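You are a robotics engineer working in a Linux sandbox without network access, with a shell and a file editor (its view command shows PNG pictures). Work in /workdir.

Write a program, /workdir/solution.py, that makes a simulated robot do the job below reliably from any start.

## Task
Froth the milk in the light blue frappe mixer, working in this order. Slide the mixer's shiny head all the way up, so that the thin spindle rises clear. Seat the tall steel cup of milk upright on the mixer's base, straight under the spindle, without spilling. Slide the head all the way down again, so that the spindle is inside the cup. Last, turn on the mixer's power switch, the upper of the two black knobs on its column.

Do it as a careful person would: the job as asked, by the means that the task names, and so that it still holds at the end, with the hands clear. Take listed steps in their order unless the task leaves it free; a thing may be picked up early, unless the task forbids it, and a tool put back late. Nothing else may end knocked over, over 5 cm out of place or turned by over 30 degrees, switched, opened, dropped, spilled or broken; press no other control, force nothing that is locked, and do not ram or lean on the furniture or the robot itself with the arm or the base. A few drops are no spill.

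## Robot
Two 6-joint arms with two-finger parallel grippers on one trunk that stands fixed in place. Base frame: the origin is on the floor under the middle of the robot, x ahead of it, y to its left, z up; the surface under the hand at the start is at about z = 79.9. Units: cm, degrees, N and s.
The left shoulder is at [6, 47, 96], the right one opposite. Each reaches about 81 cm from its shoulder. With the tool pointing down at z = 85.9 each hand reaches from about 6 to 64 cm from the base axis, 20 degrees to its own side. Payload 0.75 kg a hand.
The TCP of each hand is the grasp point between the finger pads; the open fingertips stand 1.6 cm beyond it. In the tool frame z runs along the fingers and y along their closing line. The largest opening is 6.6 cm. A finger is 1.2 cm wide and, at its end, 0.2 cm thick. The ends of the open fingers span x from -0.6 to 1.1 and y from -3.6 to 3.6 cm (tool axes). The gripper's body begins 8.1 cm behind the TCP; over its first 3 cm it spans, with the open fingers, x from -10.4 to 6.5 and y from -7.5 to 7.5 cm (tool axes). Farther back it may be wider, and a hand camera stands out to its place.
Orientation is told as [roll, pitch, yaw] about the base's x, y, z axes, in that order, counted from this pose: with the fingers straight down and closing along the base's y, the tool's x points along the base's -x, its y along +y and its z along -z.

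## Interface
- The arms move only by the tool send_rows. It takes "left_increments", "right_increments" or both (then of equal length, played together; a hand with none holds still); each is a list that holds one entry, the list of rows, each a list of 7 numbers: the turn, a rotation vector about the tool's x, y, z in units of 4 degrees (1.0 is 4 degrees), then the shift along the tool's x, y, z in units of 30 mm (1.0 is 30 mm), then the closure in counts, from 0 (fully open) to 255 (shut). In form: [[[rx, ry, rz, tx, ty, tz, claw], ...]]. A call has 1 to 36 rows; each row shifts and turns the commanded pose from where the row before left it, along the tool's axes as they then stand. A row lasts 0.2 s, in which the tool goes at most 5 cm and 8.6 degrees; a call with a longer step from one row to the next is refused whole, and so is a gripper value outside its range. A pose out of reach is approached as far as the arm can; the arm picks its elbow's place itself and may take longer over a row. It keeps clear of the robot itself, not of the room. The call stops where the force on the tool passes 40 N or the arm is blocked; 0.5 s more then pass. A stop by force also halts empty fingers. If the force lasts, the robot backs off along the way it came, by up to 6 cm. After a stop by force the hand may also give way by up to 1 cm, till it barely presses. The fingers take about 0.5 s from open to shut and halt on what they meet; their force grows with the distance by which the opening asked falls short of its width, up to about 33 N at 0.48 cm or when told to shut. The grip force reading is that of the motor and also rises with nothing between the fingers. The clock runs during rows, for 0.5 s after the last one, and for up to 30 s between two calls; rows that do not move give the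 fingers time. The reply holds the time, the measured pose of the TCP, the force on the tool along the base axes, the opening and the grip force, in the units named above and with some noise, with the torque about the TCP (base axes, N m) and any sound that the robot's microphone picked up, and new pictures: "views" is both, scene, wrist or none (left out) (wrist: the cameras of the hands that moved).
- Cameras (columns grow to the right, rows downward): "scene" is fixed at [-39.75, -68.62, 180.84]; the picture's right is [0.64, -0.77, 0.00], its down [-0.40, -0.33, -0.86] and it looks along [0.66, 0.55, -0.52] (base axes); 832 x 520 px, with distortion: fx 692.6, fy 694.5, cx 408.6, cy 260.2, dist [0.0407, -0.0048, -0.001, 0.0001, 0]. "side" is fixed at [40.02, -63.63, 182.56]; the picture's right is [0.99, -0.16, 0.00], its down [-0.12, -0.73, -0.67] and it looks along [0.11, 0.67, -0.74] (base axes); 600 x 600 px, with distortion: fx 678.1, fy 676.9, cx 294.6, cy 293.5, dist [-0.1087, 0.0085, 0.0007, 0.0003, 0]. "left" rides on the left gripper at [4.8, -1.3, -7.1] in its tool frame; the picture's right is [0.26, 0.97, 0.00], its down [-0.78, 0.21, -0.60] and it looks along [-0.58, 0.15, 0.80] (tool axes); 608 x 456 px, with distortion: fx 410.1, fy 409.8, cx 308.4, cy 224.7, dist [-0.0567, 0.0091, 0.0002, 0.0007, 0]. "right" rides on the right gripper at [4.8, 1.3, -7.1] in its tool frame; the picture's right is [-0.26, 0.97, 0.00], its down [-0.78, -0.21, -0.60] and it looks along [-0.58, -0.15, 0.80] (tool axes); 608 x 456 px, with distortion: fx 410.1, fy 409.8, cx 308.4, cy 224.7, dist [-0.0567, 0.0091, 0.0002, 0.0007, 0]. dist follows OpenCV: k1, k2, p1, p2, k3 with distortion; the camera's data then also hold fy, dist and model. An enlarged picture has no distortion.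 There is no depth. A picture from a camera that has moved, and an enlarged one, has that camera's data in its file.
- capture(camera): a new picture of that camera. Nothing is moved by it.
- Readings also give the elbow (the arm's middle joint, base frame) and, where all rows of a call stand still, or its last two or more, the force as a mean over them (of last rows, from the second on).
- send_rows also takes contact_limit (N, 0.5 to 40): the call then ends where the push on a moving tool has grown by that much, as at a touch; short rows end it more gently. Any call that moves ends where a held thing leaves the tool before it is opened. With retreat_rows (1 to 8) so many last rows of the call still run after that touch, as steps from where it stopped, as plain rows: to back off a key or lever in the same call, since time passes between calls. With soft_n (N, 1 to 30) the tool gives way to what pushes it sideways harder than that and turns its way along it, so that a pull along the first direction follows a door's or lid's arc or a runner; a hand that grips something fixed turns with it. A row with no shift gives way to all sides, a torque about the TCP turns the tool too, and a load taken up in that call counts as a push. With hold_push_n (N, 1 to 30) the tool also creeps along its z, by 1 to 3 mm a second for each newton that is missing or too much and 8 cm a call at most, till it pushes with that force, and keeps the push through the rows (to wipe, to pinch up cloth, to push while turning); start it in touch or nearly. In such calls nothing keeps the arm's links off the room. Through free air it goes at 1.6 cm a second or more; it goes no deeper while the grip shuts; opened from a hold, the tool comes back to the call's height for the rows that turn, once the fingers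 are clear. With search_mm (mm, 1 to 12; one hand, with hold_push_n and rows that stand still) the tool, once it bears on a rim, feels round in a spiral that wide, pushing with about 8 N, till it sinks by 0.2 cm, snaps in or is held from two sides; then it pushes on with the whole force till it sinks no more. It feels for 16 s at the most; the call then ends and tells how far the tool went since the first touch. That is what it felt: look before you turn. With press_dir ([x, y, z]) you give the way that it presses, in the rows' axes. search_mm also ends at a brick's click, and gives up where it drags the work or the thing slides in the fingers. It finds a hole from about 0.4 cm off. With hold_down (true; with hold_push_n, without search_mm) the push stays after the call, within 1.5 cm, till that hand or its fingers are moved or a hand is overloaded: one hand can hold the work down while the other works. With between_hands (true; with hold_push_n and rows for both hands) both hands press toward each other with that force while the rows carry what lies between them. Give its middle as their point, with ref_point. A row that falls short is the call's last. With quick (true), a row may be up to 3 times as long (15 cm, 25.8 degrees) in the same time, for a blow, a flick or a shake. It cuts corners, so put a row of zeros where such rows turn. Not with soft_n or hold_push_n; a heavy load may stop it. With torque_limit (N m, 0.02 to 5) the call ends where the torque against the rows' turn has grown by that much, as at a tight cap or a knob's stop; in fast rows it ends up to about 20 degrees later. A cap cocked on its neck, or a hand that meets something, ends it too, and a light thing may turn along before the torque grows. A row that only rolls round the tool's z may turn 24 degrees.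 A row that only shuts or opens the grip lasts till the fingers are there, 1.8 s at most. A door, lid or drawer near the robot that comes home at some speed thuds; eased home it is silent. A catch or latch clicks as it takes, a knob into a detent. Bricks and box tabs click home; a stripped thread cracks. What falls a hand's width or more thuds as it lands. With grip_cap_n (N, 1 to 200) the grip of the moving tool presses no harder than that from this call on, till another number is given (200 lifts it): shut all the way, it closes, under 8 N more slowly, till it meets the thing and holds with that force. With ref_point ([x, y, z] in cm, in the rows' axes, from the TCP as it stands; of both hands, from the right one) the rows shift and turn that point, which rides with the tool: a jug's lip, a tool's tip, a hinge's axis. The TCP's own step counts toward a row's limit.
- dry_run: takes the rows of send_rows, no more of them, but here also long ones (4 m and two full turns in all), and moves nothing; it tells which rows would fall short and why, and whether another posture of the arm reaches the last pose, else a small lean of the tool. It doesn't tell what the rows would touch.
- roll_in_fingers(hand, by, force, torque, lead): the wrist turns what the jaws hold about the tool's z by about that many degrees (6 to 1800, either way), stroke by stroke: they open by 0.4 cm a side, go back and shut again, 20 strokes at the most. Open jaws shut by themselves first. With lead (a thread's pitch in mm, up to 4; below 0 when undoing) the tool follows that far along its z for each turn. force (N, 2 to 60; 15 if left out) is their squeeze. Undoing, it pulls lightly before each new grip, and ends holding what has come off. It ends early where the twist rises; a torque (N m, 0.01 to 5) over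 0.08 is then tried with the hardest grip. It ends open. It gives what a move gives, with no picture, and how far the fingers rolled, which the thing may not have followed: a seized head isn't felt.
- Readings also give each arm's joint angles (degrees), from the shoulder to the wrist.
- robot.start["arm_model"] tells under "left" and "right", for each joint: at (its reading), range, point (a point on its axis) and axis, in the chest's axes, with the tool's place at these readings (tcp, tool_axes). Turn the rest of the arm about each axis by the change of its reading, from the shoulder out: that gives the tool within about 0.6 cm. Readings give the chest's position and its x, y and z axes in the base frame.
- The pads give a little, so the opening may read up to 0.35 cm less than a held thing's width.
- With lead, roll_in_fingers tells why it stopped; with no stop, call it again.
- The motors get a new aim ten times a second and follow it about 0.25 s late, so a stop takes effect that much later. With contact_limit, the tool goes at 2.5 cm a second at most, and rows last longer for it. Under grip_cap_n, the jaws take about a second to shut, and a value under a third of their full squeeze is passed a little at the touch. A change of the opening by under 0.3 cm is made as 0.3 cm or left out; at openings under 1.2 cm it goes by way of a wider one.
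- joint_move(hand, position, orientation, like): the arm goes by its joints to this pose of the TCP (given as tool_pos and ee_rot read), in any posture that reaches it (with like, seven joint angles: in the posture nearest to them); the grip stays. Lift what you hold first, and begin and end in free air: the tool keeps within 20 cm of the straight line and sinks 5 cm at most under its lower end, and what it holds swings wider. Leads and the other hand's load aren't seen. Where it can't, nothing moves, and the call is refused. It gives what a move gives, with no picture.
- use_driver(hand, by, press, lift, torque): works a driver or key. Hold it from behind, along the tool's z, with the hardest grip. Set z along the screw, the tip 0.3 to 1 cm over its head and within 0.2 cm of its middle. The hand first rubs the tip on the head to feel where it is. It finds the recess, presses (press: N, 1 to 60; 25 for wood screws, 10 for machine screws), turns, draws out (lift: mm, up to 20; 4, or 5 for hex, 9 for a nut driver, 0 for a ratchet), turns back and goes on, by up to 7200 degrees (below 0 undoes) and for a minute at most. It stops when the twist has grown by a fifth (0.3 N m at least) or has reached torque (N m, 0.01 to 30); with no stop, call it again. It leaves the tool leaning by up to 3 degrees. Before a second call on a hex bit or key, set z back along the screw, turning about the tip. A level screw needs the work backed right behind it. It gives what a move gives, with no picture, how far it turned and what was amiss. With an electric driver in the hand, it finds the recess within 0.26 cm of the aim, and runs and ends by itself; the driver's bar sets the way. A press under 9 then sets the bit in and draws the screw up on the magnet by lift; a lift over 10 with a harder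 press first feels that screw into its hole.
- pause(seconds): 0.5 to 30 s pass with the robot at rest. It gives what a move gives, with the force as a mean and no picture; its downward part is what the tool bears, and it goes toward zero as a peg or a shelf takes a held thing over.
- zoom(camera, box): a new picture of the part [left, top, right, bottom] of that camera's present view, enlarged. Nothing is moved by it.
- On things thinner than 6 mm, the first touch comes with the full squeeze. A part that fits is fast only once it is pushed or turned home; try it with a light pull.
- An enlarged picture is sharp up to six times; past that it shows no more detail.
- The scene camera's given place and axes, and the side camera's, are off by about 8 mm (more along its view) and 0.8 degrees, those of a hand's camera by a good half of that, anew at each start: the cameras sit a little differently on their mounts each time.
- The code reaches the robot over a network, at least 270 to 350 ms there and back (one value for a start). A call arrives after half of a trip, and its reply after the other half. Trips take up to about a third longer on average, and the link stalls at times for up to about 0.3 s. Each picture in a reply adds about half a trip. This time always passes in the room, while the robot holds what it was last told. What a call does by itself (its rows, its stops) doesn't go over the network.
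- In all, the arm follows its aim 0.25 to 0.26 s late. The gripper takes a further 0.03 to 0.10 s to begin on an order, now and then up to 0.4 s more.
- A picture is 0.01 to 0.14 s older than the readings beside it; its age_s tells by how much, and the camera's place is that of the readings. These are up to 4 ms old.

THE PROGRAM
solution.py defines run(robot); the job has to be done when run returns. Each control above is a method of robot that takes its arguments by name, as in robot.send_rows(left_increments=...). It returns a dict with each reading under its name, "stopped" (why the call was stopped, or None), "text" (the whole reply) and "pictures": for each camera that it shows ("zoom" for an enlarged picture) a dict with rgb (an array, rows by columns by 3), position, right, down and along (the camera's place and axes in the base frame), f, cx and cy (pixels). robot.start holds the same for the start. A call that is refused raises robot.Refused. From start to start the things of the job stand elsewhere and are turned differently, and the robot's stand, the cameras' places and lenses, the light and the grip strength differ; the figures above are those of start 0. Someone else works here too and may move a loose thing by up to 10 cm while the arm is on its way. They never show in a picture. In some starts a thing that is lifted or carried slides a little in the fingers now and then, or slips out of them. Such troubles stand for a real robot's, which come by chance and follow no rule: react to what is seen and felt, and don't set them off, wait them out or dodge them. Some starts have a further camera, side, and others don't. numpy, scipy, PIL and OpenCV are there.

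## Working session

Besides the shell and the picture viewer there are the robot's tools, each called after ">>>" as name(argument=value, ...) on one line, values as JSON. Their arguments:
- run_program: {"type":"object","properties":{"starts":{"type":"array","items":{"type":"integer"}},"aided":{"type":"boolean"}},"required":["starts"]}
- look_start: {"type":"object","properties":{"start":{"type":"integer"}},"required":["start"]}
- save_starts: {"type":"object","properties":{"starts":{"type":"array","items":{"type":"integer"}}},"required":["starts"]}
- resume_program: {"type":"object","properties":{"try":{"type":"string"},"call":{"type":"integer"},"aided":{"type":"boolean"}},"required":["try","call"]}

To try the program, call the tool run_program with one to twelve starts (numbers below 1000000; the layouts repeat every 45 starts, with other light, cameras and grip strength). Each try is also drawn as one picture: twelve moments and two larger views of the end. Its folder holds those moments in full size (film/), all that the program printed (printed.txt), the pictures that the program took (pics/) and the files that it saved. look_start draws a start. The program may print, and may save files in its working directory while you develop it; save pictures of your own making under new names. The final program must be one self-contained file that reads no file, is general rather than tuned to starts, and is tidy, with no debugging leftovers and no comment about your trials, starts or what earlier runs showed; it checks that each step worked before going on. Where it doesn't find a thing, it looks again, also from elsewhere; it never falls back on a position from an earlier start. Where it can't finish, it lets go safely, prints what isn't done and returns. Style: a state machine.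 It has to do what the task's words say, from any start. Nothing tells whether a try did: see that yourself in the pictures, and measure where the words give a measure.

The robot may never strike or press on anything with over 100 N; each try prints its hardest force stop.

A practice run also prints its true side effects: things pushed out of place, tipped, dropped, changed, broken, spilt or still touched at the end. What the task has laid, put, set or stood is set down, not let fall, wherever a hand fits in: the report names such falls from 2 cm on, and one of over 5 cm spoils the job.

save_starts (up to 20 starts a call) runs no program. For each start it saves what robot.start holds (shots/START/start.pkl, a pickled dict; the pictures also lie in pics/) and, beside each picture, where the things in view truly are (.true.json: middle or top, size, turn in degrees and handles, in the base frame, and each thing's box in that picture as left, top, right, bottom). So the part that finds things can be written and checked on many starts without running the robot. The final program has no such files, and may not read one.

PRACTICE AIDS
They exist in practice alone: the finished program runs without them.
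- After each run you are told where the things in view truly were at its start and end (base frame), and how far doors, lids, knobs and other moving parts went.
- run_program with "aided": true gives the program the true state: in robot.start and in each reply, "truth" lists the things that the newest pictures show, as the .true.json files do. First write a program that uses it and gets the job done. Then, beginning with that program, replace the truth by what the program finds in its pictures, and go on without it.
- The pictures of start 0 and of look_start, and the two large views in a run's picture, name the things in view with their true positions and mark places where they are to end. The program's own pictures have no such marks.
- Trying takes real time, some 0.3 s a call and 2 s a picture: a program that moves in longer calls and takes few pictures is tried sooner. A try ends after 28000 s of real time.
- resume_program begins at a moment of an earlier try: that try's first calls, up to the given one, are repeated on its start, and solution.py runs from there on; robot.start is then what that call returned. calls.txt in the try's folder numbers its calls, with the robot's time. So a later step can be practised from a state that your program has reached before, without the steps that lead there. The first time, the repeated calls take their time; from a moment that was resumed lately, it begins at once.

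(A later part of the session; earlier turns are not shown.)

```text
truly, parts that move: mixer head slides from 0 (shut) to 120 (open) mm: 120 at the start, -0 to 120 on the way, 120 at the end; power switch of the frappe mixer turns from 0 (shut) to 90 (open) degrees: 0 at the start, 0 to 90 on the way, 90 at the end; sparkling water key slides from 0 (shut) to 4 (open) mm: -0 at the start, -0 to -0 on the way, -0 at the end; still water key slides from 0 (shut) to 4 (open) mm: -0 at the start, -0 to -0 on the way, -0 at the end; juicer cover turns from 0 (shut) to 95 (open) degrees: 0 at the start, 0 to 0 on the way, 0 at the end; juicer start key slides from 0 (shut) to 4 (open) mm: -0 at the start, -0 to -0 on the way, -0 at the end; power switch of the orange juicer turns from 0 (shut) to 90 (open) degrees: 90 at the start, 90 to 90 on the way, 90 at the end; right squeezing drum turns from 0 (shut) to 360 (open) degrees: -0 at the start, -0 to -0 on the way, -0 at the end
Done: the cup is seated, the head is down and the power is on.

start 2009: the program ran to its end; ended at 290 s after 132 calls; force stops 1, the hardest at 40 N; side effects: none; picture: runs/044_start2009/film.png
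truly, at the start (base frame, cm): mixer head middle [60.8, -0.4, 106.1], slid to 12.0 (shut 0.0, open 12.0); tall mixer cup middle [41.1, 16.3, 84.9], turned -93.0 degrees; mixer cup stand top [59.8, -0.4, 82.2], turned -90.0 degrees; power switch of the frappe mixer middle [68.7, -9.8, 104.7], turned to 0.0 degrees (shut 0.0, open 90.0); juicer cover middle [47.9, 55.3, 116.6], turned to 0.0 degrees (shut 0.0, open 95.0); sparkling water key middle [49.6, -43.5, 113.7], slid to -0.0 (shut 0.0, open 0.4); power switch of the orange juicer middle [47.3, 41.5, 131.2], turned to 90.0 degrees (shut 0.0, open 90.0); still water key middle [49.6, -33.5, 113.7], slid to -0.0 (shut 0.0, open 0.4); juicer start key middle [47.9, 52.5, 131.2], slid to -0.0 (shut 0.0, open 0.4); left squeezing drum middle [57.8, 62.6, 118.2], turned to -0.0 degrees (shut 0.0, open 360.0); soda gas valve middle [64.6, -54.4, 113.2], turned to 0.0 degrees (shut 0.0, open 180.0); power switch of the cream whipper middle [51.2, -74.0, 99.2], turned to 90.0 degrees (shut 0.0, open 90.0); peel drawer middle [54.2, 65.6, 87.6], slid to 0.0 (shut 0.0, open 11.0); cream well lid middle [59.6, -80.4, 120.7], turned to -0.0 degrees (shut 0.0, open 88.0)
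truly, at the end (base frame, cm): mixer head middle [60.8, -0.4, 106.1], slid to 11.98 (shut 0.0, open 12.0); tall mixer cup middle [60.4, 1.3, 87.9], turned -100.0 degrees; mixer cup stand top [59.8, -0.4, 82.2], turned -90.0 degrees; power switch of the frappe mixer middle [68.7, -9.8, 104.7], turned to 89.5 degrees (shut 0.0, open 90.0); juicer cover middle [47.9, 55.3, 116.6], turned to 0.0 degrees (shut 0.0, open 95.0); sparkling water key middle [49.6, -43.5, 113.7], slid to -0.0 (shut 0.0, open 0.4); power switch of the orange juicer middle [47.3, 41.5, 131.2], turned to 90.0 degrees (shut 0.0, open 90.0); still water key middle [49.6, -33.5, 113.7], slid to -0.0 (shut 0.0, open 0.4); juicer start key middle [47.9, 52.5, 131.2], slid to -0.0 (shut 0.0, open 0.4); left squeezing drum middle [57.8, 62.6, 118.2], turned to -0.0 degrees (shut 0.0, open 360.0); soda gas valve middle [64.6, -54.4, 113.2], turned to 0.0 degrees (shut 0.0, open 180.0); power switch of the cream whipper middle [51.2, -74.0, 99.2], turned to 90.0 degrees (shut 0.0, open 90.0); peel drawer middle [54.2, 65.6, 87.6], slid to 0.0 (shut 0.0, open 11.0); cream well lid middle [59.6, -80.4, 120.7], turned to -0.0 degrees (shut 0.0, open 88.0)
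truly, parts that move: mixer head slides from 0 (shut) to 120 (open) mm: 120 at the start, -0 to 120 on the way, 119.8 at the end; power switch of the frappe mixer turns from 0 (shut) to 90 (open) degrees: 0 at the start, 0 to 90 on the way, 89.5 at the end; juicer cover turns from 0 (shut) to 95 (open) degrees: 0 at the start, 0 to 0 on the way, 0 at the end; sparkling water key slides from 0 (shut) to 4 (open) mm: -0 at the start, -0 to -0 on the way, -0 at the end; power switch of the orange juicer turns from 0 (shut) to 90 (open) degrees: 90 at the start, 90 to 90 on the way, 90 at the end; still water key slides from 0 (shut) to 4 (open) mm: -0 at the start, -0 to -0 on the way, -0 at the end; juicer start key slides from 0 (shut) to 4 (open) mm: -0 at the start, -0 to -0 on the way, -0 at the end; left squeezing drum turns from 0 (shut) to 360 (open) degrees: -0 at the start, -0 to -0 on the way, -0 at the end
Done: the cup is seated, the head is down and the power is on.

start 2010: the program ran to its end; ended at 318 s after 140 calls; force stops 0; side effects: none; picture: runs/044_start2010/film.png
truly, at the start (base frame, cm): mixer head middle [65.0, -15.9, 106.7], slid to 12.0 (shut 0.0, open 12.0); tall mixer cup middle [51.1, 11.3, 85.6], turned 36.0 degrees; mixer cup stand top [64.0, -15.9, 82.8], turned -89.0 degrees; power switch of the frappe mixer middle [73.1, -25.2, 105.3], turned to 0.0 degrees (shut 0.0, open 90.0); juicer cover middle [51.3, 39.5, 117.3], turned to 0.0 degrees (shut 0.0, open 95.0); still water key middle [54.3, -49.2, 114.3], slid to -0.0 (shut 0.0, open 0.4); sparkling water key middle [54.5, -59.2, 114.3], slid to -0.0 (shut 0.0, open 0.4); juicer start key middle [51.3, 36.8, 131.8], slid to -0.0 (shut 0.0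, open 0.4); left squeezing drum middle [61.1, 47.0, 118.8], turned to -0.0 degrees (shut 0.0, open 360.0); power switch of the orange juicer middle [50.8, 25.8, 131.8], turned to 90.0 degrees (shut 0.0, open 90.0); right squeezing drum middle [61.4, 33.0, 118.8], turned to -0.0 degrees (shut 0.0, open 360.0); white-lidded ginseng canister middle [32.1, 69.4, 88.0], turned -89.0 degrees; peel drawer middle [57.4, 49.9, 88.3], slid to 0.0 (shut 0.0, open 11.0); mixer rinse key middle [51.3, 81.3, 103.0], slid to -0.0 (shut 0.0, open 0.4)
truly, at the end (base frame, cm): mixer head middle [65.0, -15.9, 106.7], slid to 12.0 (shut 0.0, open 12.0); tall mixer cup middle [62.5, -15.1, 88.6], turned -27.0 degrees; mixer cup stand top [64.0, -15.9, 82.8], turned -89.0 degrees; power switch of the frappe mixer middle [73.1, -25.2, 105.3], turned to 90.0 degrees (shut 0.0, open 90.0); juicer cover middle [51.3, 39.5, 117.3], turned to 0.0 degrees (shut 0.0, open 95.0); still water key middle [54.3, -49.2, 114.3], slid to -0.0 (shut 0.0, open 0.4); sparkling water key middle [54.5, -59.2, 114.3], slid to -0.0 (shut 0.0, open 0.4); juicer start key middle [51.3, 36.8, 131.8], slid to -0.0 (shut 0.0, open 0.4); left squeezing drum middle [61.1, 47.0, 118.8], turned to -0.0 degrees (shut 0.0, open 360.0); power switch of the orange juicer middle [50.8, 25.8, 131.8], turned to 90.0 degrees (shut 0.0, open 90.0); right squeezing drum middle [61.4, 33.0, 118.8], turned to -0.0 degrees (shut 0.0, open 360.0); white-lidded ginseng canister middle [32.1, 69.4, 88.0], turned -89.0 degrees; peel drawer middle [57.4, 49.9, 88.3], slid to 0.0 (shut 0.0, open 11.0); mixer rinse key middle [51.3, 81.3, 103.0], slid to -0.0 (shut 0.0, open 0.4)
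truly, parts that move: mixer head slides from 0 (shut) to 120 (open) mm: 120 at the start, -0 to 120 on the way, 120 at the end; power switch of the frappe mixer turns from 0 (shut) to 90 (open) degrees: 0 at the start, 0 to 90 on the way, 90 at the end; juicer cover turns from 0 (shut) to 95 (open) degrees: 0 at the start, 0 to 0 on the way, 0 at the end; still water key slides from 0 (shut) to 4 (open) mm: -0 at the start, -0 to -0 on the way, -0 at the end; sparkling water key slides from 0 (shut) to 4 (open) mm: -0 at the start, -0 to -0 on the way, -0 at the end; juicer start key slides from 0 (shut) to 4 (open) mm: -0 at the start, -0 to -0 on the way, -0 at the end; left squeezing drum turns from 0 (shut) to 360 (open) degrees: -0 at the start, -0 to -0 on the way, -0 at the end; power switch of the orange juicer turns from 0 (shut) to 90 (open) degrees: 90 at the start, 90 to 90 on the way, 90 at the end
Done: the cup is seated, the head is down and the power is on.

start 2011: the program ran to its end; ended at 262 s after 114 calls; force stops 1, the hardest at 40 N; side effects: none; picture: runs/044_start2011/film.png
truly, at the start (base frame, cm): mixer head middle [74.4, -17.7, 106.1], slid to 12.0 (shut 0.0, open 12.0); tall mixer cup middle [50.2, 3.7, 84.9], turned 178.0 degrees; mixer cup stand top [73.4, -17.8, 82.2], turned -85.0 degrees; power switch of the frappe mixer middle [83.0, -26.5, 104.7], turned to 0.0 degrees (shut 0.0, open 90.0); juicer cover middle [57.4, 36.8, 116.7], turned to 0.0 degrees (shut 0.0, open 95.0); juicer start key middle [57.6, 34.1, 131.2], slid to -0.0 (shut 0.0, open 0.4); white-lidded ginseng canister middle [36.5, 65.5, 87.4], turned -85.0 degrees; still water key middle [65.7, -51.5, 113.7], slid to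 -0.0 (shut 0.0, open 0.4); left squeezing drum middle [66.8, 44.9, 118.2], turned to -0.0 degrees (shut 0.0, open 360.0); power switch of the orange juicer middle [57.8, 23.1, 131.2], turned to 90.0 degrees (shut 0.0, open 90.0); right squeezing drum middle [67.9, 30.9, 118.2], turned to -0.0 degrees (shut 0.0, open 360.0); mixer rinse key middle [55.0, 78.5, 102.4], slid to -0.0 (shut 0.0, open 0.4); peel drawer middle [62.9, 47.6, 87.7], slid to 0.0 (shut 0.0, open 11.0)
truly, at the end (base frame, cm): mixer head middle [74.4, -17.7, 106.1], slid to 12.0 (shut 0.0, open 12.0); tall mixer cup middle [75.0, -18.3, 87.9], turned 157.0 degrees; mixer cup stand top [73.4, -17.8, 82.2], turned -85.0 degrees; power switch of the frappe mixer middle [83.0, -26.5, 104.7], turned to 90.0 degrees (shut 0.0, open 90.0); juicer cover middle [57.4, 36.8, 116.7], turned to 0.0 degrees (shut 0.0, open 95.0); juicer start key middle [57.6, 34.1, 131.2], slid to -0.0 (shut 0.0, open 0.4); white-lidded ginseng canister middle [36.5, 65.5, 87.4], turned -85.0 degrees; still water key middle [65.7, -51.5, 113.7], slid to -0.0 (shut 0.0, open 0.4); left squeezing drum middle [66.8, 44.9, 118.2], turned to -0.0 degrees (shut 0.0, open 360.0); power switch of the orange juicer middle [57.8, 23.1, 131.2], turned to 90.0 degrees (shut 0.0, open 90.0); right squeezing drum middle [67.9, 30.9, 118.2], turned to -0.0 degrees (shut 0.0, open 360.0); mixer rinse key middle [55.0, 78.5, 102.4], slid to -0.0 (shut 0.0, open 0.4); peel drawer middle [62.9, 47.6, 87.7], slid to 0.0 (shut 0.0, open 11.0)
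truly, parts that move: mixer head slides from 0 (shut) to 120 (open) mm: 120 at the start, -0 to 120 on the way, 120 at the end; power switch of the frappe mixer turns from 0 (shut) to 90 (open) degrees: 0 at the start, 0 to 90 on the way, 90 at the end; juicer cover turns from 0 (shut) to 95 (open) degrees: 0 at the start, 0 to 0 on the way, 0 at the end; juicer start key slides from 0 (shut) to 4 (open) mm: -0 at the start, -0 to -0 on the way, -0 at the end; still water key slides from 0 (shut) to 4 (open) mm: -0 at the start, -0 to -0 on the way, -0 at the end; left squeezing drum turns from 0 (shut) to 360 (open) degrees: -0 at the start, -0 to -0 on the way, -0 at the end; power switch of the orange juicer turns from 0 (shut) to 90 (open) degrees: 90 at the start, 90 to 90 on the way, 90 at the end; right squeezing drum turns from 0 (shut) to 360 (open) degrees: -0 at the start, -0 to -0 on the way, -0 at the end
Done: the cup is seated, the head is down and the power is on.

start 2012: the program ran to its end; ended at 353 s after 159 calls; force stops 0; side effects: none; picture: runs/044_start2012/film.png
truly, at the start (base frame, cm): mixer head middle [64.9, -11.7, 106.3], slid to 12.0 (shut 0.0, open 12.0); tall mixer cup middle [56.1, 20.8, 85.1], turned 110.0 degrees; mixer cup stand top [63.9, -11.6, 82.4], turned -92.0 degrees; power switch of the frappe mixer middle [72.4, -21.5, 104.9], turned to 0.0 degrees (shut 0.0, open 90.0); still water key middle [52.2, -44.2, 113.9], slid to -0.0 (shut 0.0, open 0.4); sparkling water key middle [51.8, -54.2, 113.9], slid to -0.0 (shut 0.0, open 0.4); juicer cover middle [54.5, 44.5, 116.9], turned to 0.0 degrees (shut 0.0, open 95.0); juicer start key middle [54.4, 41.7, 131.4], slid to -0.0 (shut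 0.0, open 0.4); power switch of the orange juicer middle [53.3, 30.8, 131.4], turned to 90.0 degrees (shut 0.0, open 90.0); left squeezing drum middle [64.8, 51.4, 118.4], turned to -0.0 degrees (shut 0.0, open 360.0); right squeezing drum middle [64.2, 37.4, 118.4], turned to -0.0 degrees (shut 0.0, open 360.0); white-lidded ginseng canister middle [37.1, 75.4, 87.6], turned -92.0 degrees; peel drawer middle [61.3, 54.5, 87.9], slid to 0.0 (shut 0.0, open 11.0)
truly, at the end (base frame, cm): mixer head middle [64.9, -11.7, 106.3], slid to 12.0 (shut 0.0, open 12.0); tall mixer cup middle [64.9, -13.9, 88.1], turned 105.0 degrees; mixer cup stand top [63.9, -11.6, 82.4], turned -92.0 degrees; power switch of the frappe mixer middle [72.4, -21.5, 104.9], turned to 90.0 degrees (shut 0.0, open 90.0); still water key middle [52.2, -44.2, 113.9], slid to -0.0 (shut 0.0, open 0.4); sparkling water key middle [51.8, -54.2, 113.9], slid to -0.0 (shut 0.0, open 0.4); juicer cover middle [54.5, 44.5, 116.9], turned to 0.0 degrees (shut 0.0, open 95.0); juicer start key middle [54.4, 41.7, 131.4], slid to -0.0 (shut 0.0, open 0.4); power switch of the orange juicer middle [53.3, 30.8, 131.4], turned to 90.0 degrees (shut 0.0, open 90.0); left squeezing drum middle [64.8, 51.4, 118.4], turned to -0.0 degrees (shut 0.0, open 360.0); right squeezing drum middle [64.2, 37.4, 118.4], turned to -0.0 degrees (shut 0.0, open 360.0); white-lidded ginseng canister middle [37.1, 75.4, 87.6], turned -92.0 degrees; peel drawer middle [61.3, 54.5, 87.9], slid to 0.0 (shut 0.0, open 11.0)
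truly, parts that move: mixer head slides from 0 (shut) to 120 (open) mm: 120 at the start, -0 to 120 on the way, 120 at the end; power switch of the frappe mixer turns from 0 (shut) to 90 (open) degrees: 0 at the start, 0 to 90 on the way, 90 at the end; still water key slides from 0 (shut) to 4 (open) mm: -0 at the start, -0 to -0 on the way, -0 at the end; sparkling water key slides from 0 (shut) to 4 (open) mm: -0 at the start, -0 to -0 on the way, -0 at the end; juicer cover turns from 0 (shut) to 95 (open) degrees: 0 at the start, 0 to 0 on the way, 0 at the end; juicer start key slides from 0 (shut) to 4 (open) mm: -0 at the start, -0 to -0 on the way, -0 at the end; power switch of the orange juicer turns from 0 (shut) to 90 (open) degrees: 90 at the start, 90 to 90 on the way, 90 at the end; left squeezing drum turns from 0 (shut) to 360 (open) degrees: -0 at the start, -0 to -0 on the way, -0 at the end
Done: the cup is seated, the head is down and the power is on.

start 2013: the program ran to its end; ended at 303 s after 130 calls; force stops 0; side effects: none; picture: runs/044_start2013/film.png
truly, at the start (base frame, cm): mixer head middle [66.9, 35.7, 107.7], slid to 12.0 (shut 0.0, open 12.0); tall mixer cup middle [57.0, 52.5, 86.5], turned 74.0 degrees; mixer cup stand top [65.9, 35.6, 83.8], turned -84.0 degrees; power switch of the frappe mixer middle [75.7, 27.1, 106.3], turned to 0.0 degrees (shut 0.0, open 90.0); cream key middle [66.4, -51.3, 109.3], slid to -0.0 (shut 0.0, open 0.4); power switch of the cream whipper middle [64.4, -38.4, 100.8], turned to 90.0 degrees (shut 0.0, open 90.0); ham and cheese sandwich middle [45.4, -67.0, 82.3]; cream well lid middle [73.4, -44.0, 122.3], turned to -0.0 degrees (shut 0.0, open 88.0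); mixer spindle middle [65.9, 35.6, 91.7], turned to 0.0 degrees (shut 0.0, open 360.0)
truly, at the end (base frame, cm): mixer head middle [66.9, 35.7, 107.7], slid to 12.0 (shut 0.0, open 12.0); tall mixer cup middle [65.4, 34.3, 89.5], turned 69.0 degrees; mixer cup stand top [65.9, 35.6, 83.8], turned -84.0 degrees; power switch of the frappe mixer middle [75.7, 27.1, 106.3], turned to 90.0 degrees (shut 0.0, open 90.0); cream key middle [66.4, -51.3, 109.3], slid to -0.0 (shut 0.0, open 0.4); power switch of the cream whipper middle [64.4, -38.4, 100.8], turned to 90.0 degrees (shut 0.0, open 90.0); ham and cheese sandwich middle [45.4, -67.0, 82.3]; cream well lid middle [73.4, -44.0, 122.3], turned to -0.0 degrees (shut 0.0, open 88.0); mixer spindle middle [65.9, 35.6, 91.7], turned to 51637.4 degrees (shut 0.0, open 360.0)
truly, parts that move: mixer head slides from 0 (shut) to 120 (open) mm: 120 at the start, -0 to 120 on the way, 120 at the end; power switch of the frappe mixer turns from 0 (shut) to 90 (open) degrees: 0 at the start, 0 to 90 on the way, 90 at the end; cream key slides from 0 (shut) to 4 (open) mm: -0 at the start, -0 to -0 on the way, -0 at the end; power switch of the cream whipper turns from 0 (shut) to 90 (open) degrees: 90 at the start, 90 to 90 on the way, 90 at the end; cream well lid turns from 0 (shut) to 88 (open) degrees: -0 at the start, -0 to -0 on the way, -0 at the end; mixer spindle turns from 0 (shut) to 360 (open) degrees: 0 at the start, 0 to 51637.4 on the way, 51637.4 at the end; still water key slides from 0 (shut) to 4 (open) mm: -0 at the start, -0 to -0 on the way, -0 at the end; sparkling water key slides from 0 (shut) to 4 (open) mm: -0 at the start, -0 to -0 on the way, -0 at the end
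Done: the cup is seated, the head is down and the power is on.
```

```bash
cd /workdir && cmp solution.py dev/final_v2.py && echo same; ls runs | tail -15; ls runs/044_start2012 runs/044_start2012/film; cat runs/044_start2012/printed.txt; cat runs/044_start2002/printed.txt
```

```text
same
043_start288
043_start31
043_start34
044_start2002
044_start2003
044_start2004
044_start2005
044_start2006
044_start2007
044_start2008
044_start2009
044_start2010
044_start2011
044_start2012
044_start2013
runs/044_start2012:
calls.txt
film
film.png
pics
printed.txt
solution.py

runs/044_start2012/film:
00_0s.png
01_16s.png
02_41s.png
03_61s.png
04_87s.png
05_110s.png
06_144s.png
07_173s.png
08_205s.png
09_242s.png
10_307s.png
11_353s.png
Done: the cup is seated, the head is down and the power is on.
Done: the cup is seated, the head is down and the power is on.
```

```bash
cd /workdir && cat src/f_job.py
```

```text
# ---------------------------------------------------------------------------- the job

class State(enum.Enum):
    FIND_MIXER = "find the mixer"
    RAISE_HEAD = "raise the head"
    FIND_CUP = "find the cup"
    CARRY_CUP = "put the cup on the base"
    SEAT_CUP = "seat the cup under the spindle"
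    LOWER_HEAD = "lower the head"
    SWITCH_ON = "turn on the power"
    FROTH = "let the milk froth"
    DONE = "done"


ATTEMPTS = {State.FIND_MIXER: 2, State.RAISE_HEAD: 5, State.FIND_CUP: 12, State.CARRY_CUP: 12,
            State.SEAT_CUP: 9, State.LOWER_HEAD: 4, State.SWITCH_ON: 9, State.FROTH: 3}
SEAT_TOLERANCE, SLIDE_TOLERANCE, HEAD_TOLERANCE, KNOB_TOLERANCE = 0.6, 0.7, 0.3, 5
FROTH_TIME = 15
EASY_REACH = 68
EMPTY = 0.1
ANY_ROLL = (0, -70, 70, -110, 110, -150, 150)


class Job:
    """The state machine. Each state's method does its step, checks it and names the next state."""

    def __init__(self, robot):
        self.robot = robot
        self.arms = [Arm(robot, side) for side in SHOULDERS]
        self.cameras = [name for name in ("scene", "side") if name in robot.start["pictures"]]
        self.mixer_in = {}
        self.lift = 0.0
        self.cup, self.doubted = None, []
        self.votes = np.zeros(len(HANDLE_ANGLES))
        self.visits = dict.fromkeys(State, 0)

    def run(self):
        steps = {State.FIND_MIXER: self.find_mixer, State.RAISE_HEAD: self.raise_head,
                 State.FIND_CUP: self.find_cup, State.CARRY_CUP: self.carry_cup,
                 State.SEAT_CUP: self.seat_cup, State.LOWER_HEAD: self.lower_head,
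                 State.SWITCH_ON: self.switch_on, State.FROTH: self.froth}
        state = State.FIND_MIXER
        try:
            while state is not State.DONE:
                self.visits[state] += 1
                if self.visits[state] > ATTEMPTS[state]:
                    raise GiveUp("it kept failing")
                try:
                    state = steps[state]()
                except Stopped:
                    self.back_off()
            print("Done: the cup is seated, the head is down and the power is on.")
        except (GiveUp, self.robot.Refused) as trouble:
            left = list(State)[list(State).index(state):-1]
            print(f"Could not {state.value}: {trouble}. Not done: {', '.join(s.value for s in left)}.")
            if self.arm.claw == SHUT:
                self.back_off()
        for arm in self.arms:
            with contextlib.suppress(GiveUp, Stopped, self.robot.Refused):
                self.withdraw(arm)

    # What is where

    @property
    def handle(self):
        return HANDLE_ANGLES[self.votes.argmax()]

    @property
    def cup_on_base(self):
        return self.cup[2] > COUNTER

    def obstacles(self, cup=True, head=True, knob=True):
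        parts = fixed_obstacles() + (head_obstacles(self.lift) if head else [])
        if knob:
            parts.append(solid(*(FIN + POWER_KNOB)))
        if cup and self.cup is not None:
            parts += cup_obstacle(self.cup, self.handle if self.votes.max() > 4 else None)
        elif cup:
            parts.append(solid([*WORKTOP[0], COUNTER], [*WORKTOP[1], COUNTER + CUP_HEIGHT]))
        return np.array(parts)

    def screens(self):
        return head_boxes(self.lift) + ([] if self.cup is None else [cup_box(self.cup)])

    def look_at(self, arm, target, distance, pitch, swing=0, rolls=(0,)):
        room = 5 if arm.sightings else 10
        poses = arm.choose(viewpoints(arm, np.array(target), distance, pitch, swing, rolls),
                           self.obstacles(), FULL_OPENING, room)
        if poses:
            arm.travel(arm.joints_for(poses[0]), self.obstacles())
        if arm.claw:
            arm.grip(FULL_OPENING)
        return arm.look(self.screens())

    def zoom(self, camera, centre, radius):
        """An enlarged view from a fixed camera, placed in the mixer's frame; None if out of sight."""
        whole = View(self.robot.start["pictures"][camera])
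        whole.pose = inv(self.mixer_in[camera]) @ whole.pose
        half = radius * whole.pixels_per_cm(centre)
        box = np.clip(whole.project(centre) + [[-half], [half]], 0, whole.size).astype(int)
        if (box[1] - box[0]).min() < half:
            return None
        view = View(self.robot.zoom(camera=camera, box=box.ravel().tolist())["pictures"]["zoom"])
        view.pose = inv(self.mixer_in[camera]) @ view.pose
        return view

    def use(self, arm):
        """Hand the work to this arm: the other one makes room, and this one gets its bearings."""
        if arm is not self.arm:
            self.withdraw(self.arm)
        self.arm = arm
        outward = 1 if arm.side == "left" else -1
        for distance, pitch, swing, roll in ((50, 19, 0, 0), (42, 14, 25, -30), (42, 19, -20, 30),
                                             (34, 9, 0, 0), (56, 26, 0, 0)):
            if len(arm.sightings) < 4:
                self.look_at(arm, (4, -2, 16), distance, pitch, swing * outward, [roll * outward])
        return len(arm.sightings) >= 3

    def back_off(self):
        """Come clear of whatever has stopped the hand."""
        with contextlib.suppress(Stopped):
            self.arm.grip(max(self.arm.opening, RIM_OPENING))
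            self.arm.line(backed(self.arm.pose, 6))

    def withdraw(self, arm):
        if arm.mixer is not None and abs(arm.goal - arm.home).max() > 3:
            arm.travel(arm.home, self.obstacles())

    def nearest_arm(self, point):
        return min(self.arms, key=lambda arm: arm.distance(point))

    def arms_in_turn(self):
        return sorted(self.arms, key=lambda arm: arm is not self.arm)

    # Finding the mixer

    def find_mixer(self):
        for arm in self.arms:
            arm.find_mount()
        for camera in self.cameras:
            mixer = locate_mixer(View(self.robot.capture(camera=camera)["pictures"][camera]))
            if mixer is not None:
                self.mixer_in[camera] = mixer
        mixer = next(iter(self.mixer_in.values())) if self.mixer_in else self.sweep_for_mixer()
        if mixer is None:
            return State.FIND_MIXER
        for arm in self.arms:
            arm.expect_mixer(upright(mixer, mixer[2, 3]))
        if not self.use(self.nearest_arm(POWER_KNOB)):
            self.withdraw(self.arm)
            return State.FIND_MIXER
        for arm in self.arms:
            if arm is not self.arm:
                arm.expect_mixer(upright(self.arm.mixer, self.arm.mixer[2, 3]))
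        return State.RAISE_HEAD

    def sweep_for_mixer(self):
        """Look round with the hands' cameras, close to the robot."""
        for arm in self.arms:
            mixer = None
            for swing in (35, 10, 60):
                inward = -np.sign(arm.shoulder[1]) * swing
                arm.follow([np.array([inward, -35, 110, 0, 70, 0])], 3)
                view = View(arm.picture())
                view.mask_fingers(arm.finger_mount, arm.opening)
                mixer = locate_mixer(view, tilt=3)
                if mixer is not None:
                    break
            arm.follow([arm.home], 3)
            if mixer is not None:
                return mixer
        return None

    # The head

    def raise_head(self):
        return State.FIND_CUP if self.slide_head(HEAD_TRAVEL) else State.RAISE_HEAD

    def lower_head(self):
        if not self.slide_head(0.0):
            return State.LOWER_HEAD
        return State.SWITCH_ON if any(map(spindle_in_cup, self.head_views())) else State.RAISE_HEAD

    def head_views(self):
        for distance, swing in ((36, 0), (30, -20), (42, 20)):
            yield self.look_at(self.arm, (0, -2, 20 + self.lift / 2), distance, 10, swing)

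    def measure_lift(self):
        score, lift = 0.2, None
        for seen in map(head_lift, self.head_views()):
            if seen[0] > score:
                score, lift = seen
            if score > 0.4:
                break
        if lift is None:
            raise GiveUp("the head is not to be seen")
        self.lift = float(np.clip(lift, 0, HEAD_TRAVEL))

    def slide_head(self, end):
        """Take the head by its bar and slide it against its stop; True if it is then seen there."""
        self.use(self.nearest_arm(POWER_KNOB))
        arm = self.arm
        poses = arm.choose(bar_options(arm, self.lift, end), self.obstacles(head=False), BAR_OPENING, 4)
        if not poses:
            raise GiveUp("the head's bar is out of reach")
        arm.travel(arm.joints_for(poses[0]), self.obstacles())
        arm.grip(BAR_OPENING)
        arm.line(backed(poses[1], 3))
        arm.settle(0.4)
        arm.line(poses[1], speed=1)
        stop_felt = 0.6 < arm.grip(0) < 2.6 and self.pull_bar(end)
        arm.relax()
        arm.grip(BAR_OPENING)
        arm.line(backed(arm.pose, 7))
        self.measure_lift()
        return abs(self.lift - end) < HEAD_TOLERANCE * (1 if stop_felt else 0.4)

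    def pull_bar(self, end):
        """Lead the held bar on in short steps, easing off sideways strain; True if it meets its stop."""
        arm, sense = self.arm, 1 if end > HEAD_TRAVEL / 2 else -1
        lowest = arm.pose[:3, 3] - EZ * self.lift
        push, stalls = 14.0 * sense, 0
        for count in range(24):
            q, before = arm.measured, self.lift
            step = (np.clip(sense * (end - self.lift) + 1.2, 1.2, 2.4) + 0.5 * stalls) * sense
            arm.rest()
            with contextlib.suppress(Stopped):
                arm.glide([levered(arm, q, lowest + EZ * (self.lift + step))], 1, push=EZ * push)
            self.lift = arm.pose[2, 3] - lowest[2]
            gain = sense * (self.lift - before)
            if gain < 0.1 and count > 1 and sense * (end - self.lift) < 0.7:
                return True
            stalls = stalls + 1 if gain < 0.3 else 0
            if stalls >= 5 or abs(arm.measured).max() > WOUND_UP - 2:
                break
            push = np.clip(push + 6 * (arm.measured - q)[1], -24, 24)
            sideways = arm.read("contact_force") @ arm.mixer[:3, :3] * [1, 1, 0]
            lowest += 0.008 * sideways
        return False

    # The cup

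    def find_cup(self):
        """Get a first idea of the cup's place, from the fixed cameras or else from the hands'."""
        last, self.cup = self.cup, None
        for view, area in self.cup_searches(last):
            score, foot = find_cups(view, area)[0]
            if score > 0.58:
                self.cup, self.votes = foot, handle_votes(view, foot)
                return State.SEAT_CUP if self.cup_on_base else State.CARRY_CUP
        raise GiveUp("the cup is not to be seen")

    def cup_searches(self, last):
        for camera in self.mixer_in:
            view = self.zoom(camera, np.r_[WORKTOP.mean(0), 0], 48)
            for _, foot in find_cups(view, WORKTOP, 3) if view else ():
                close = self.zoom(camera, foot + EZ * 6, 12)
                if close:
                    yield close, square(foot, 3)
        spots = [(-18, 14, 4), (-4, 24, 4), (-24, 36, 4), (-28, 0, 4), (-6, -12, 4)]
        for spot in spots if last is None else [last + EZ * 7, *spots]:
            if self.use(self.nearest_arm(spot)):
                yield self.look_at(self.arm, spot, 42, 50, 0, ANY_ROLL), np.clip(square(spot, 28), *WORKTOP)

    def inspect_cup(self):
        """Measure the cup's place from close by; False if it is not there."""
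        for distance, pitch, swing in ((26, 50, 0), (34, 50, 15), (26, 40, -15), (26, 50, 0)):
            view = self.look_at(self.arm, self.cup + EZ * 9, distance, pitch, swing, ANY_ROLL)
            score, foot = find_cups(view, square(self.cup, 13))[0]
            if score < 0.6:
                continue
            moved = norm((foot - self.cup)[:2])
            self.votes = self.votes * (0.7 if moved < 2 else 0) + handle_votes(view, foot)
            self.cup = np.r_[foot[:2], support(foot)]
            if moved < 4:
                return True
        return False

    def plan_carry(self):
        """The arm that carries the cup next and its poses: onto the base, or else within reach."""
        carrier, seater = self.nearest_arm(self.cup), self.nearest_arm(SEAT)
        moves = []
        for arm in (seater, carrier):
            porch = min(PORCHES, key=arm.distance)
            if all(arm is nearest or arm.distance(place) < EASY_REACH
                   for place, nearest in ((self.cup, carrier), (porch, seater))):
                moves.append((arm, porch))

        def stretch(spot):
            return max(seater.distance(spot), carrier.distance(spot), 60) + norm(spot) / 9

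        if not self.cup_on_base:
            moves += [(carrier, spot) for spot in sorted(RELAY_SPOTS, key=stretch)[:6]]
        for arm, end in moves:
            options = carry_options(arm, self.cup, end, self.handle)
            poses = arm.choose(options, self.obstacles(cup=False), RIM_OPENING, 2)
            if poses:
                return arm, poses
        raise GiveUp("the cup is out of reach")

    def carry_cup(self):
        if not self.use(self.plan_carry()[0]) or not self.inspect_cup():
            return State.FIND_CUP
        arm, poses = self.plan_carry()
        if arm is not self.arm:
            return State.CARRY_CUP
        arm.travel(arm.joints_for(poses[0]), self.obstacles())
        arm.grip(RIM_OPENING)
        arm.line(poses[1])
        arm.settle()
        if not self.cup_has_stayed():
            arm.line(poses[0])
            return State.CARRY_CUP
        arm.line(poses[2], speed=0.7)
        too_high = arm.pose[2, 3] - poses[2][2, 3]
        if too_high < 0.6 and EMPTY < arm.grip(0) < 1.3:
            self.bring_cup([shifted(pose, EZ * too_high) for pose in poses[3:-3]])
        arm.grip(RIM_OPENING)
        arm.line(*off_the_rim(arm.pose), speed=1)
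        return State.SEAT_CUP if self.cup_on_base else State.CARRY_CUP

    def cup_has_stayed(self):
        """A last look from just above the rim. A doubt about one place is raised only once."""
        score, foot = find_cups(self.arm.look(self.screens()), square(self.cup, 4))[0]
        if any(norm(place - self.cup) < 0.8 for place in self.doubted + ([foot] if score > 0.5 else [])):
            return True
        self.doubted.append(self.cup)
        return False

    def measure_slide(self, held):
        """How far the cup, taken with its foot at this place in the hand, is seen to hang lower."""
        arm = self.arm
        score, drop = rim_drop(arm.glance(), at(arm.pose, FINGER_CORNERS[2]), at(arm.pose, held))
        return max(drop, 0.0) if score > 0.5 else 0.0

    def bring_cup(self, poses):
        """Carry the pinched cup through the poses for as long as it hardly slides; set it down."""
        arm, first = self.arm, self.arm.pose
        held, reached, firm = at(inv(first), self.cup), None, None
        standing, slid = self.measure_slide(held), 0.0
        for pose in poses:
            try:
                arm.line(shifted(pose, EZ * slid), speed=1.3, push=EZ * CUP_WEIGHT)
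            except Stopped:
                if arm.opening > EMPTY and reached is not None and overhangs(at(arm.pose, held)):
                    with contextlib.suppress(Stopped):
                        arm.line(reached)
                break
            reached, firm = pose, firm or max(0.75 * arm.opening, EMPTY)
            if arm.opening > firm:
                arm.settle(0.4)
            slid = max(self.measure_slide(held) - standing, 0.0)
            if arm.opening <= firm or slid > SLIDE_TOLERANCE:
                break
        foot = self.set_down(at(inv(first), self.cup - EZ * slid))
        turned = wrap(bearing(arm.pose[:, 1]) - bearing(first[:, 1]))
        self.cup, self.votes = np.r_[foot[:2], support(foot)], np.roll(self.votes, round(turned / 3))

    def set_down(self, held):
        """Lower the cup, its foot at this place in the hand, till it stands; gives the foot's place."""
        arm, before = self.arm, np.inf
        foot = at(arm.pose, held)
        with contextlib.suppress(Stopped):
            while arm.opening > EMPTY and support(foot) + 0.15 < foot[2] < before - 0.12:
                arm.line(shifted(arm.pose_at(arm.goal), EZ * (support(foot) - foot[2] - 0.1)), speed=0.5)
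                foot, before = at(arm.pose, held), foot[2]
        arm.relax()
        return foot

    def seat_cup(self):
        """Slide the cup over the base till it is seen under the spindle."""
        if not self.inspect_cup():
            return State.FIND_CUP
        if not self.cup_on_base:
            return State.CARRY_CUP
        if norm(self.cup - SEAT) < SEAT_TOLERANCE:
            return State.LOWER_HEAD
        for arm, opening in itertools.product(self.arms_in_turn(), PUSH_OPENINGS):
            options = push_options(self.cup, self.handle, opening)
            poses = arm.choose(options, self.obstacles(cup=False), opening, 1.5)
            if poses and self.use(arm):
                arm.travel(arm.joints_for(poses[0]), self.obstacles())
                arm.grip(opening)
                for pose, speed in zip(poses[1:], (1.5, 0.5, 0.5)):
                    arm.line(pose, speed=speed)
                    arm.settle()
                arm.line(backed(poses[-1], 8))
                self.cup = SEAT
                return State.SEAT_CUP
        return State.LOWER_HEAD if norm(self.cup - SEAT) < 1.6 * SEAT_TOLERANCE else State.CARRY_CUP

    # The power switch

    def measure_knob(self):
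        for distance, pitch, swing in ((26, 14, 0), (22, 19, 15), (30, 24, 25)):
            aside = max(18 - self.arm.facing(POWER_KNOB), 0)
            view = self.look_at(self.arm, POWER_KNOB - 3 * EZ, distance, pitch, swing + aside)
            contrast, angle = knob_angle(view)
            if contrast > 60:
                return angle
        raise GiveUp("the power knob is not to be seen")

    def plan_switch(self, angle):
        """The arm for the knob, its poses, its opening and its way of turning: rolling, or else sweeping."""
        ways = (roll_options, FIN_OPENING, self.roll_fin), (sweep_options, FULL_OPENING, self.sweep_fin)
        for (options, opening, work), arm in itertools.product(ways, self.arms_in_turn()):
            poses = arm.choose(options(angle), self.obstacles(knob=False), opening, 1.5)
            if poses:
                return arm, poses, opening, work
        raise GiveUp("the power knob is out of reach")

    def switch_on(self):
        """Turn the power knob clockwise till it is seen at its stop."""
        angle = self.measure_knob()
        if angle > KNOB_TRAVEL - KNOB_TOLERANCE:
            return State.FROTH
        arm, poses, opening, work = self.plan_switch(angle)
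        if arm is not self.arm:
            self.use(arm)
            return State.SWITCH_ON
        arm.grip(opening)
        arm.travel(arm.joints_for(poses[0]), self.obstacles())
        arm.line(backed(poses[1], 2.5))
        arm.settle()
        with contextlib.suppress(Stopped):
            arm.line(poses[1], speed=0.5)
        with contextlib.suppress(Stopped):
            work(poses[1], poses[-2])
        arm.relax()
        arm.grip(opening)
        arm.line(arm.pose @ inv(poses[-2]) @ poses[-1])
        return State.SWITCH_ON

    def roll_fin(self, first, last):
        """Pinch the fin and roll the hand from where it has come to rest."""
        arm = self.arm
        arm.relax()
        if 0.4 < arm.grip(0) < 2.2:
            arm.glide([arm.goal + arm.joints_for(last) - arm.joints_for(first)], 2.5)

    def sweep_fin(self, first, last):
        """Push harder bit by bit till the finger has come to the end of its stroke."""
        way = unit((last - first)[:3, 3])
        for force in np.arange(0, 15, 1.5):
            self.arm.line(last, speed=0.5, push=force * way)
            if (last - self.arm.pose)[:3, 3] @ way < 0.2:
                break

    def froth(self):
        """Take the hand away and give the mixer its time."""
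        self.withdraw(self.arm)
        self.robot.pause(seconds=FROTH_TIME)
        return State.DONE


def run(robot):
    Job(robot).run()
```

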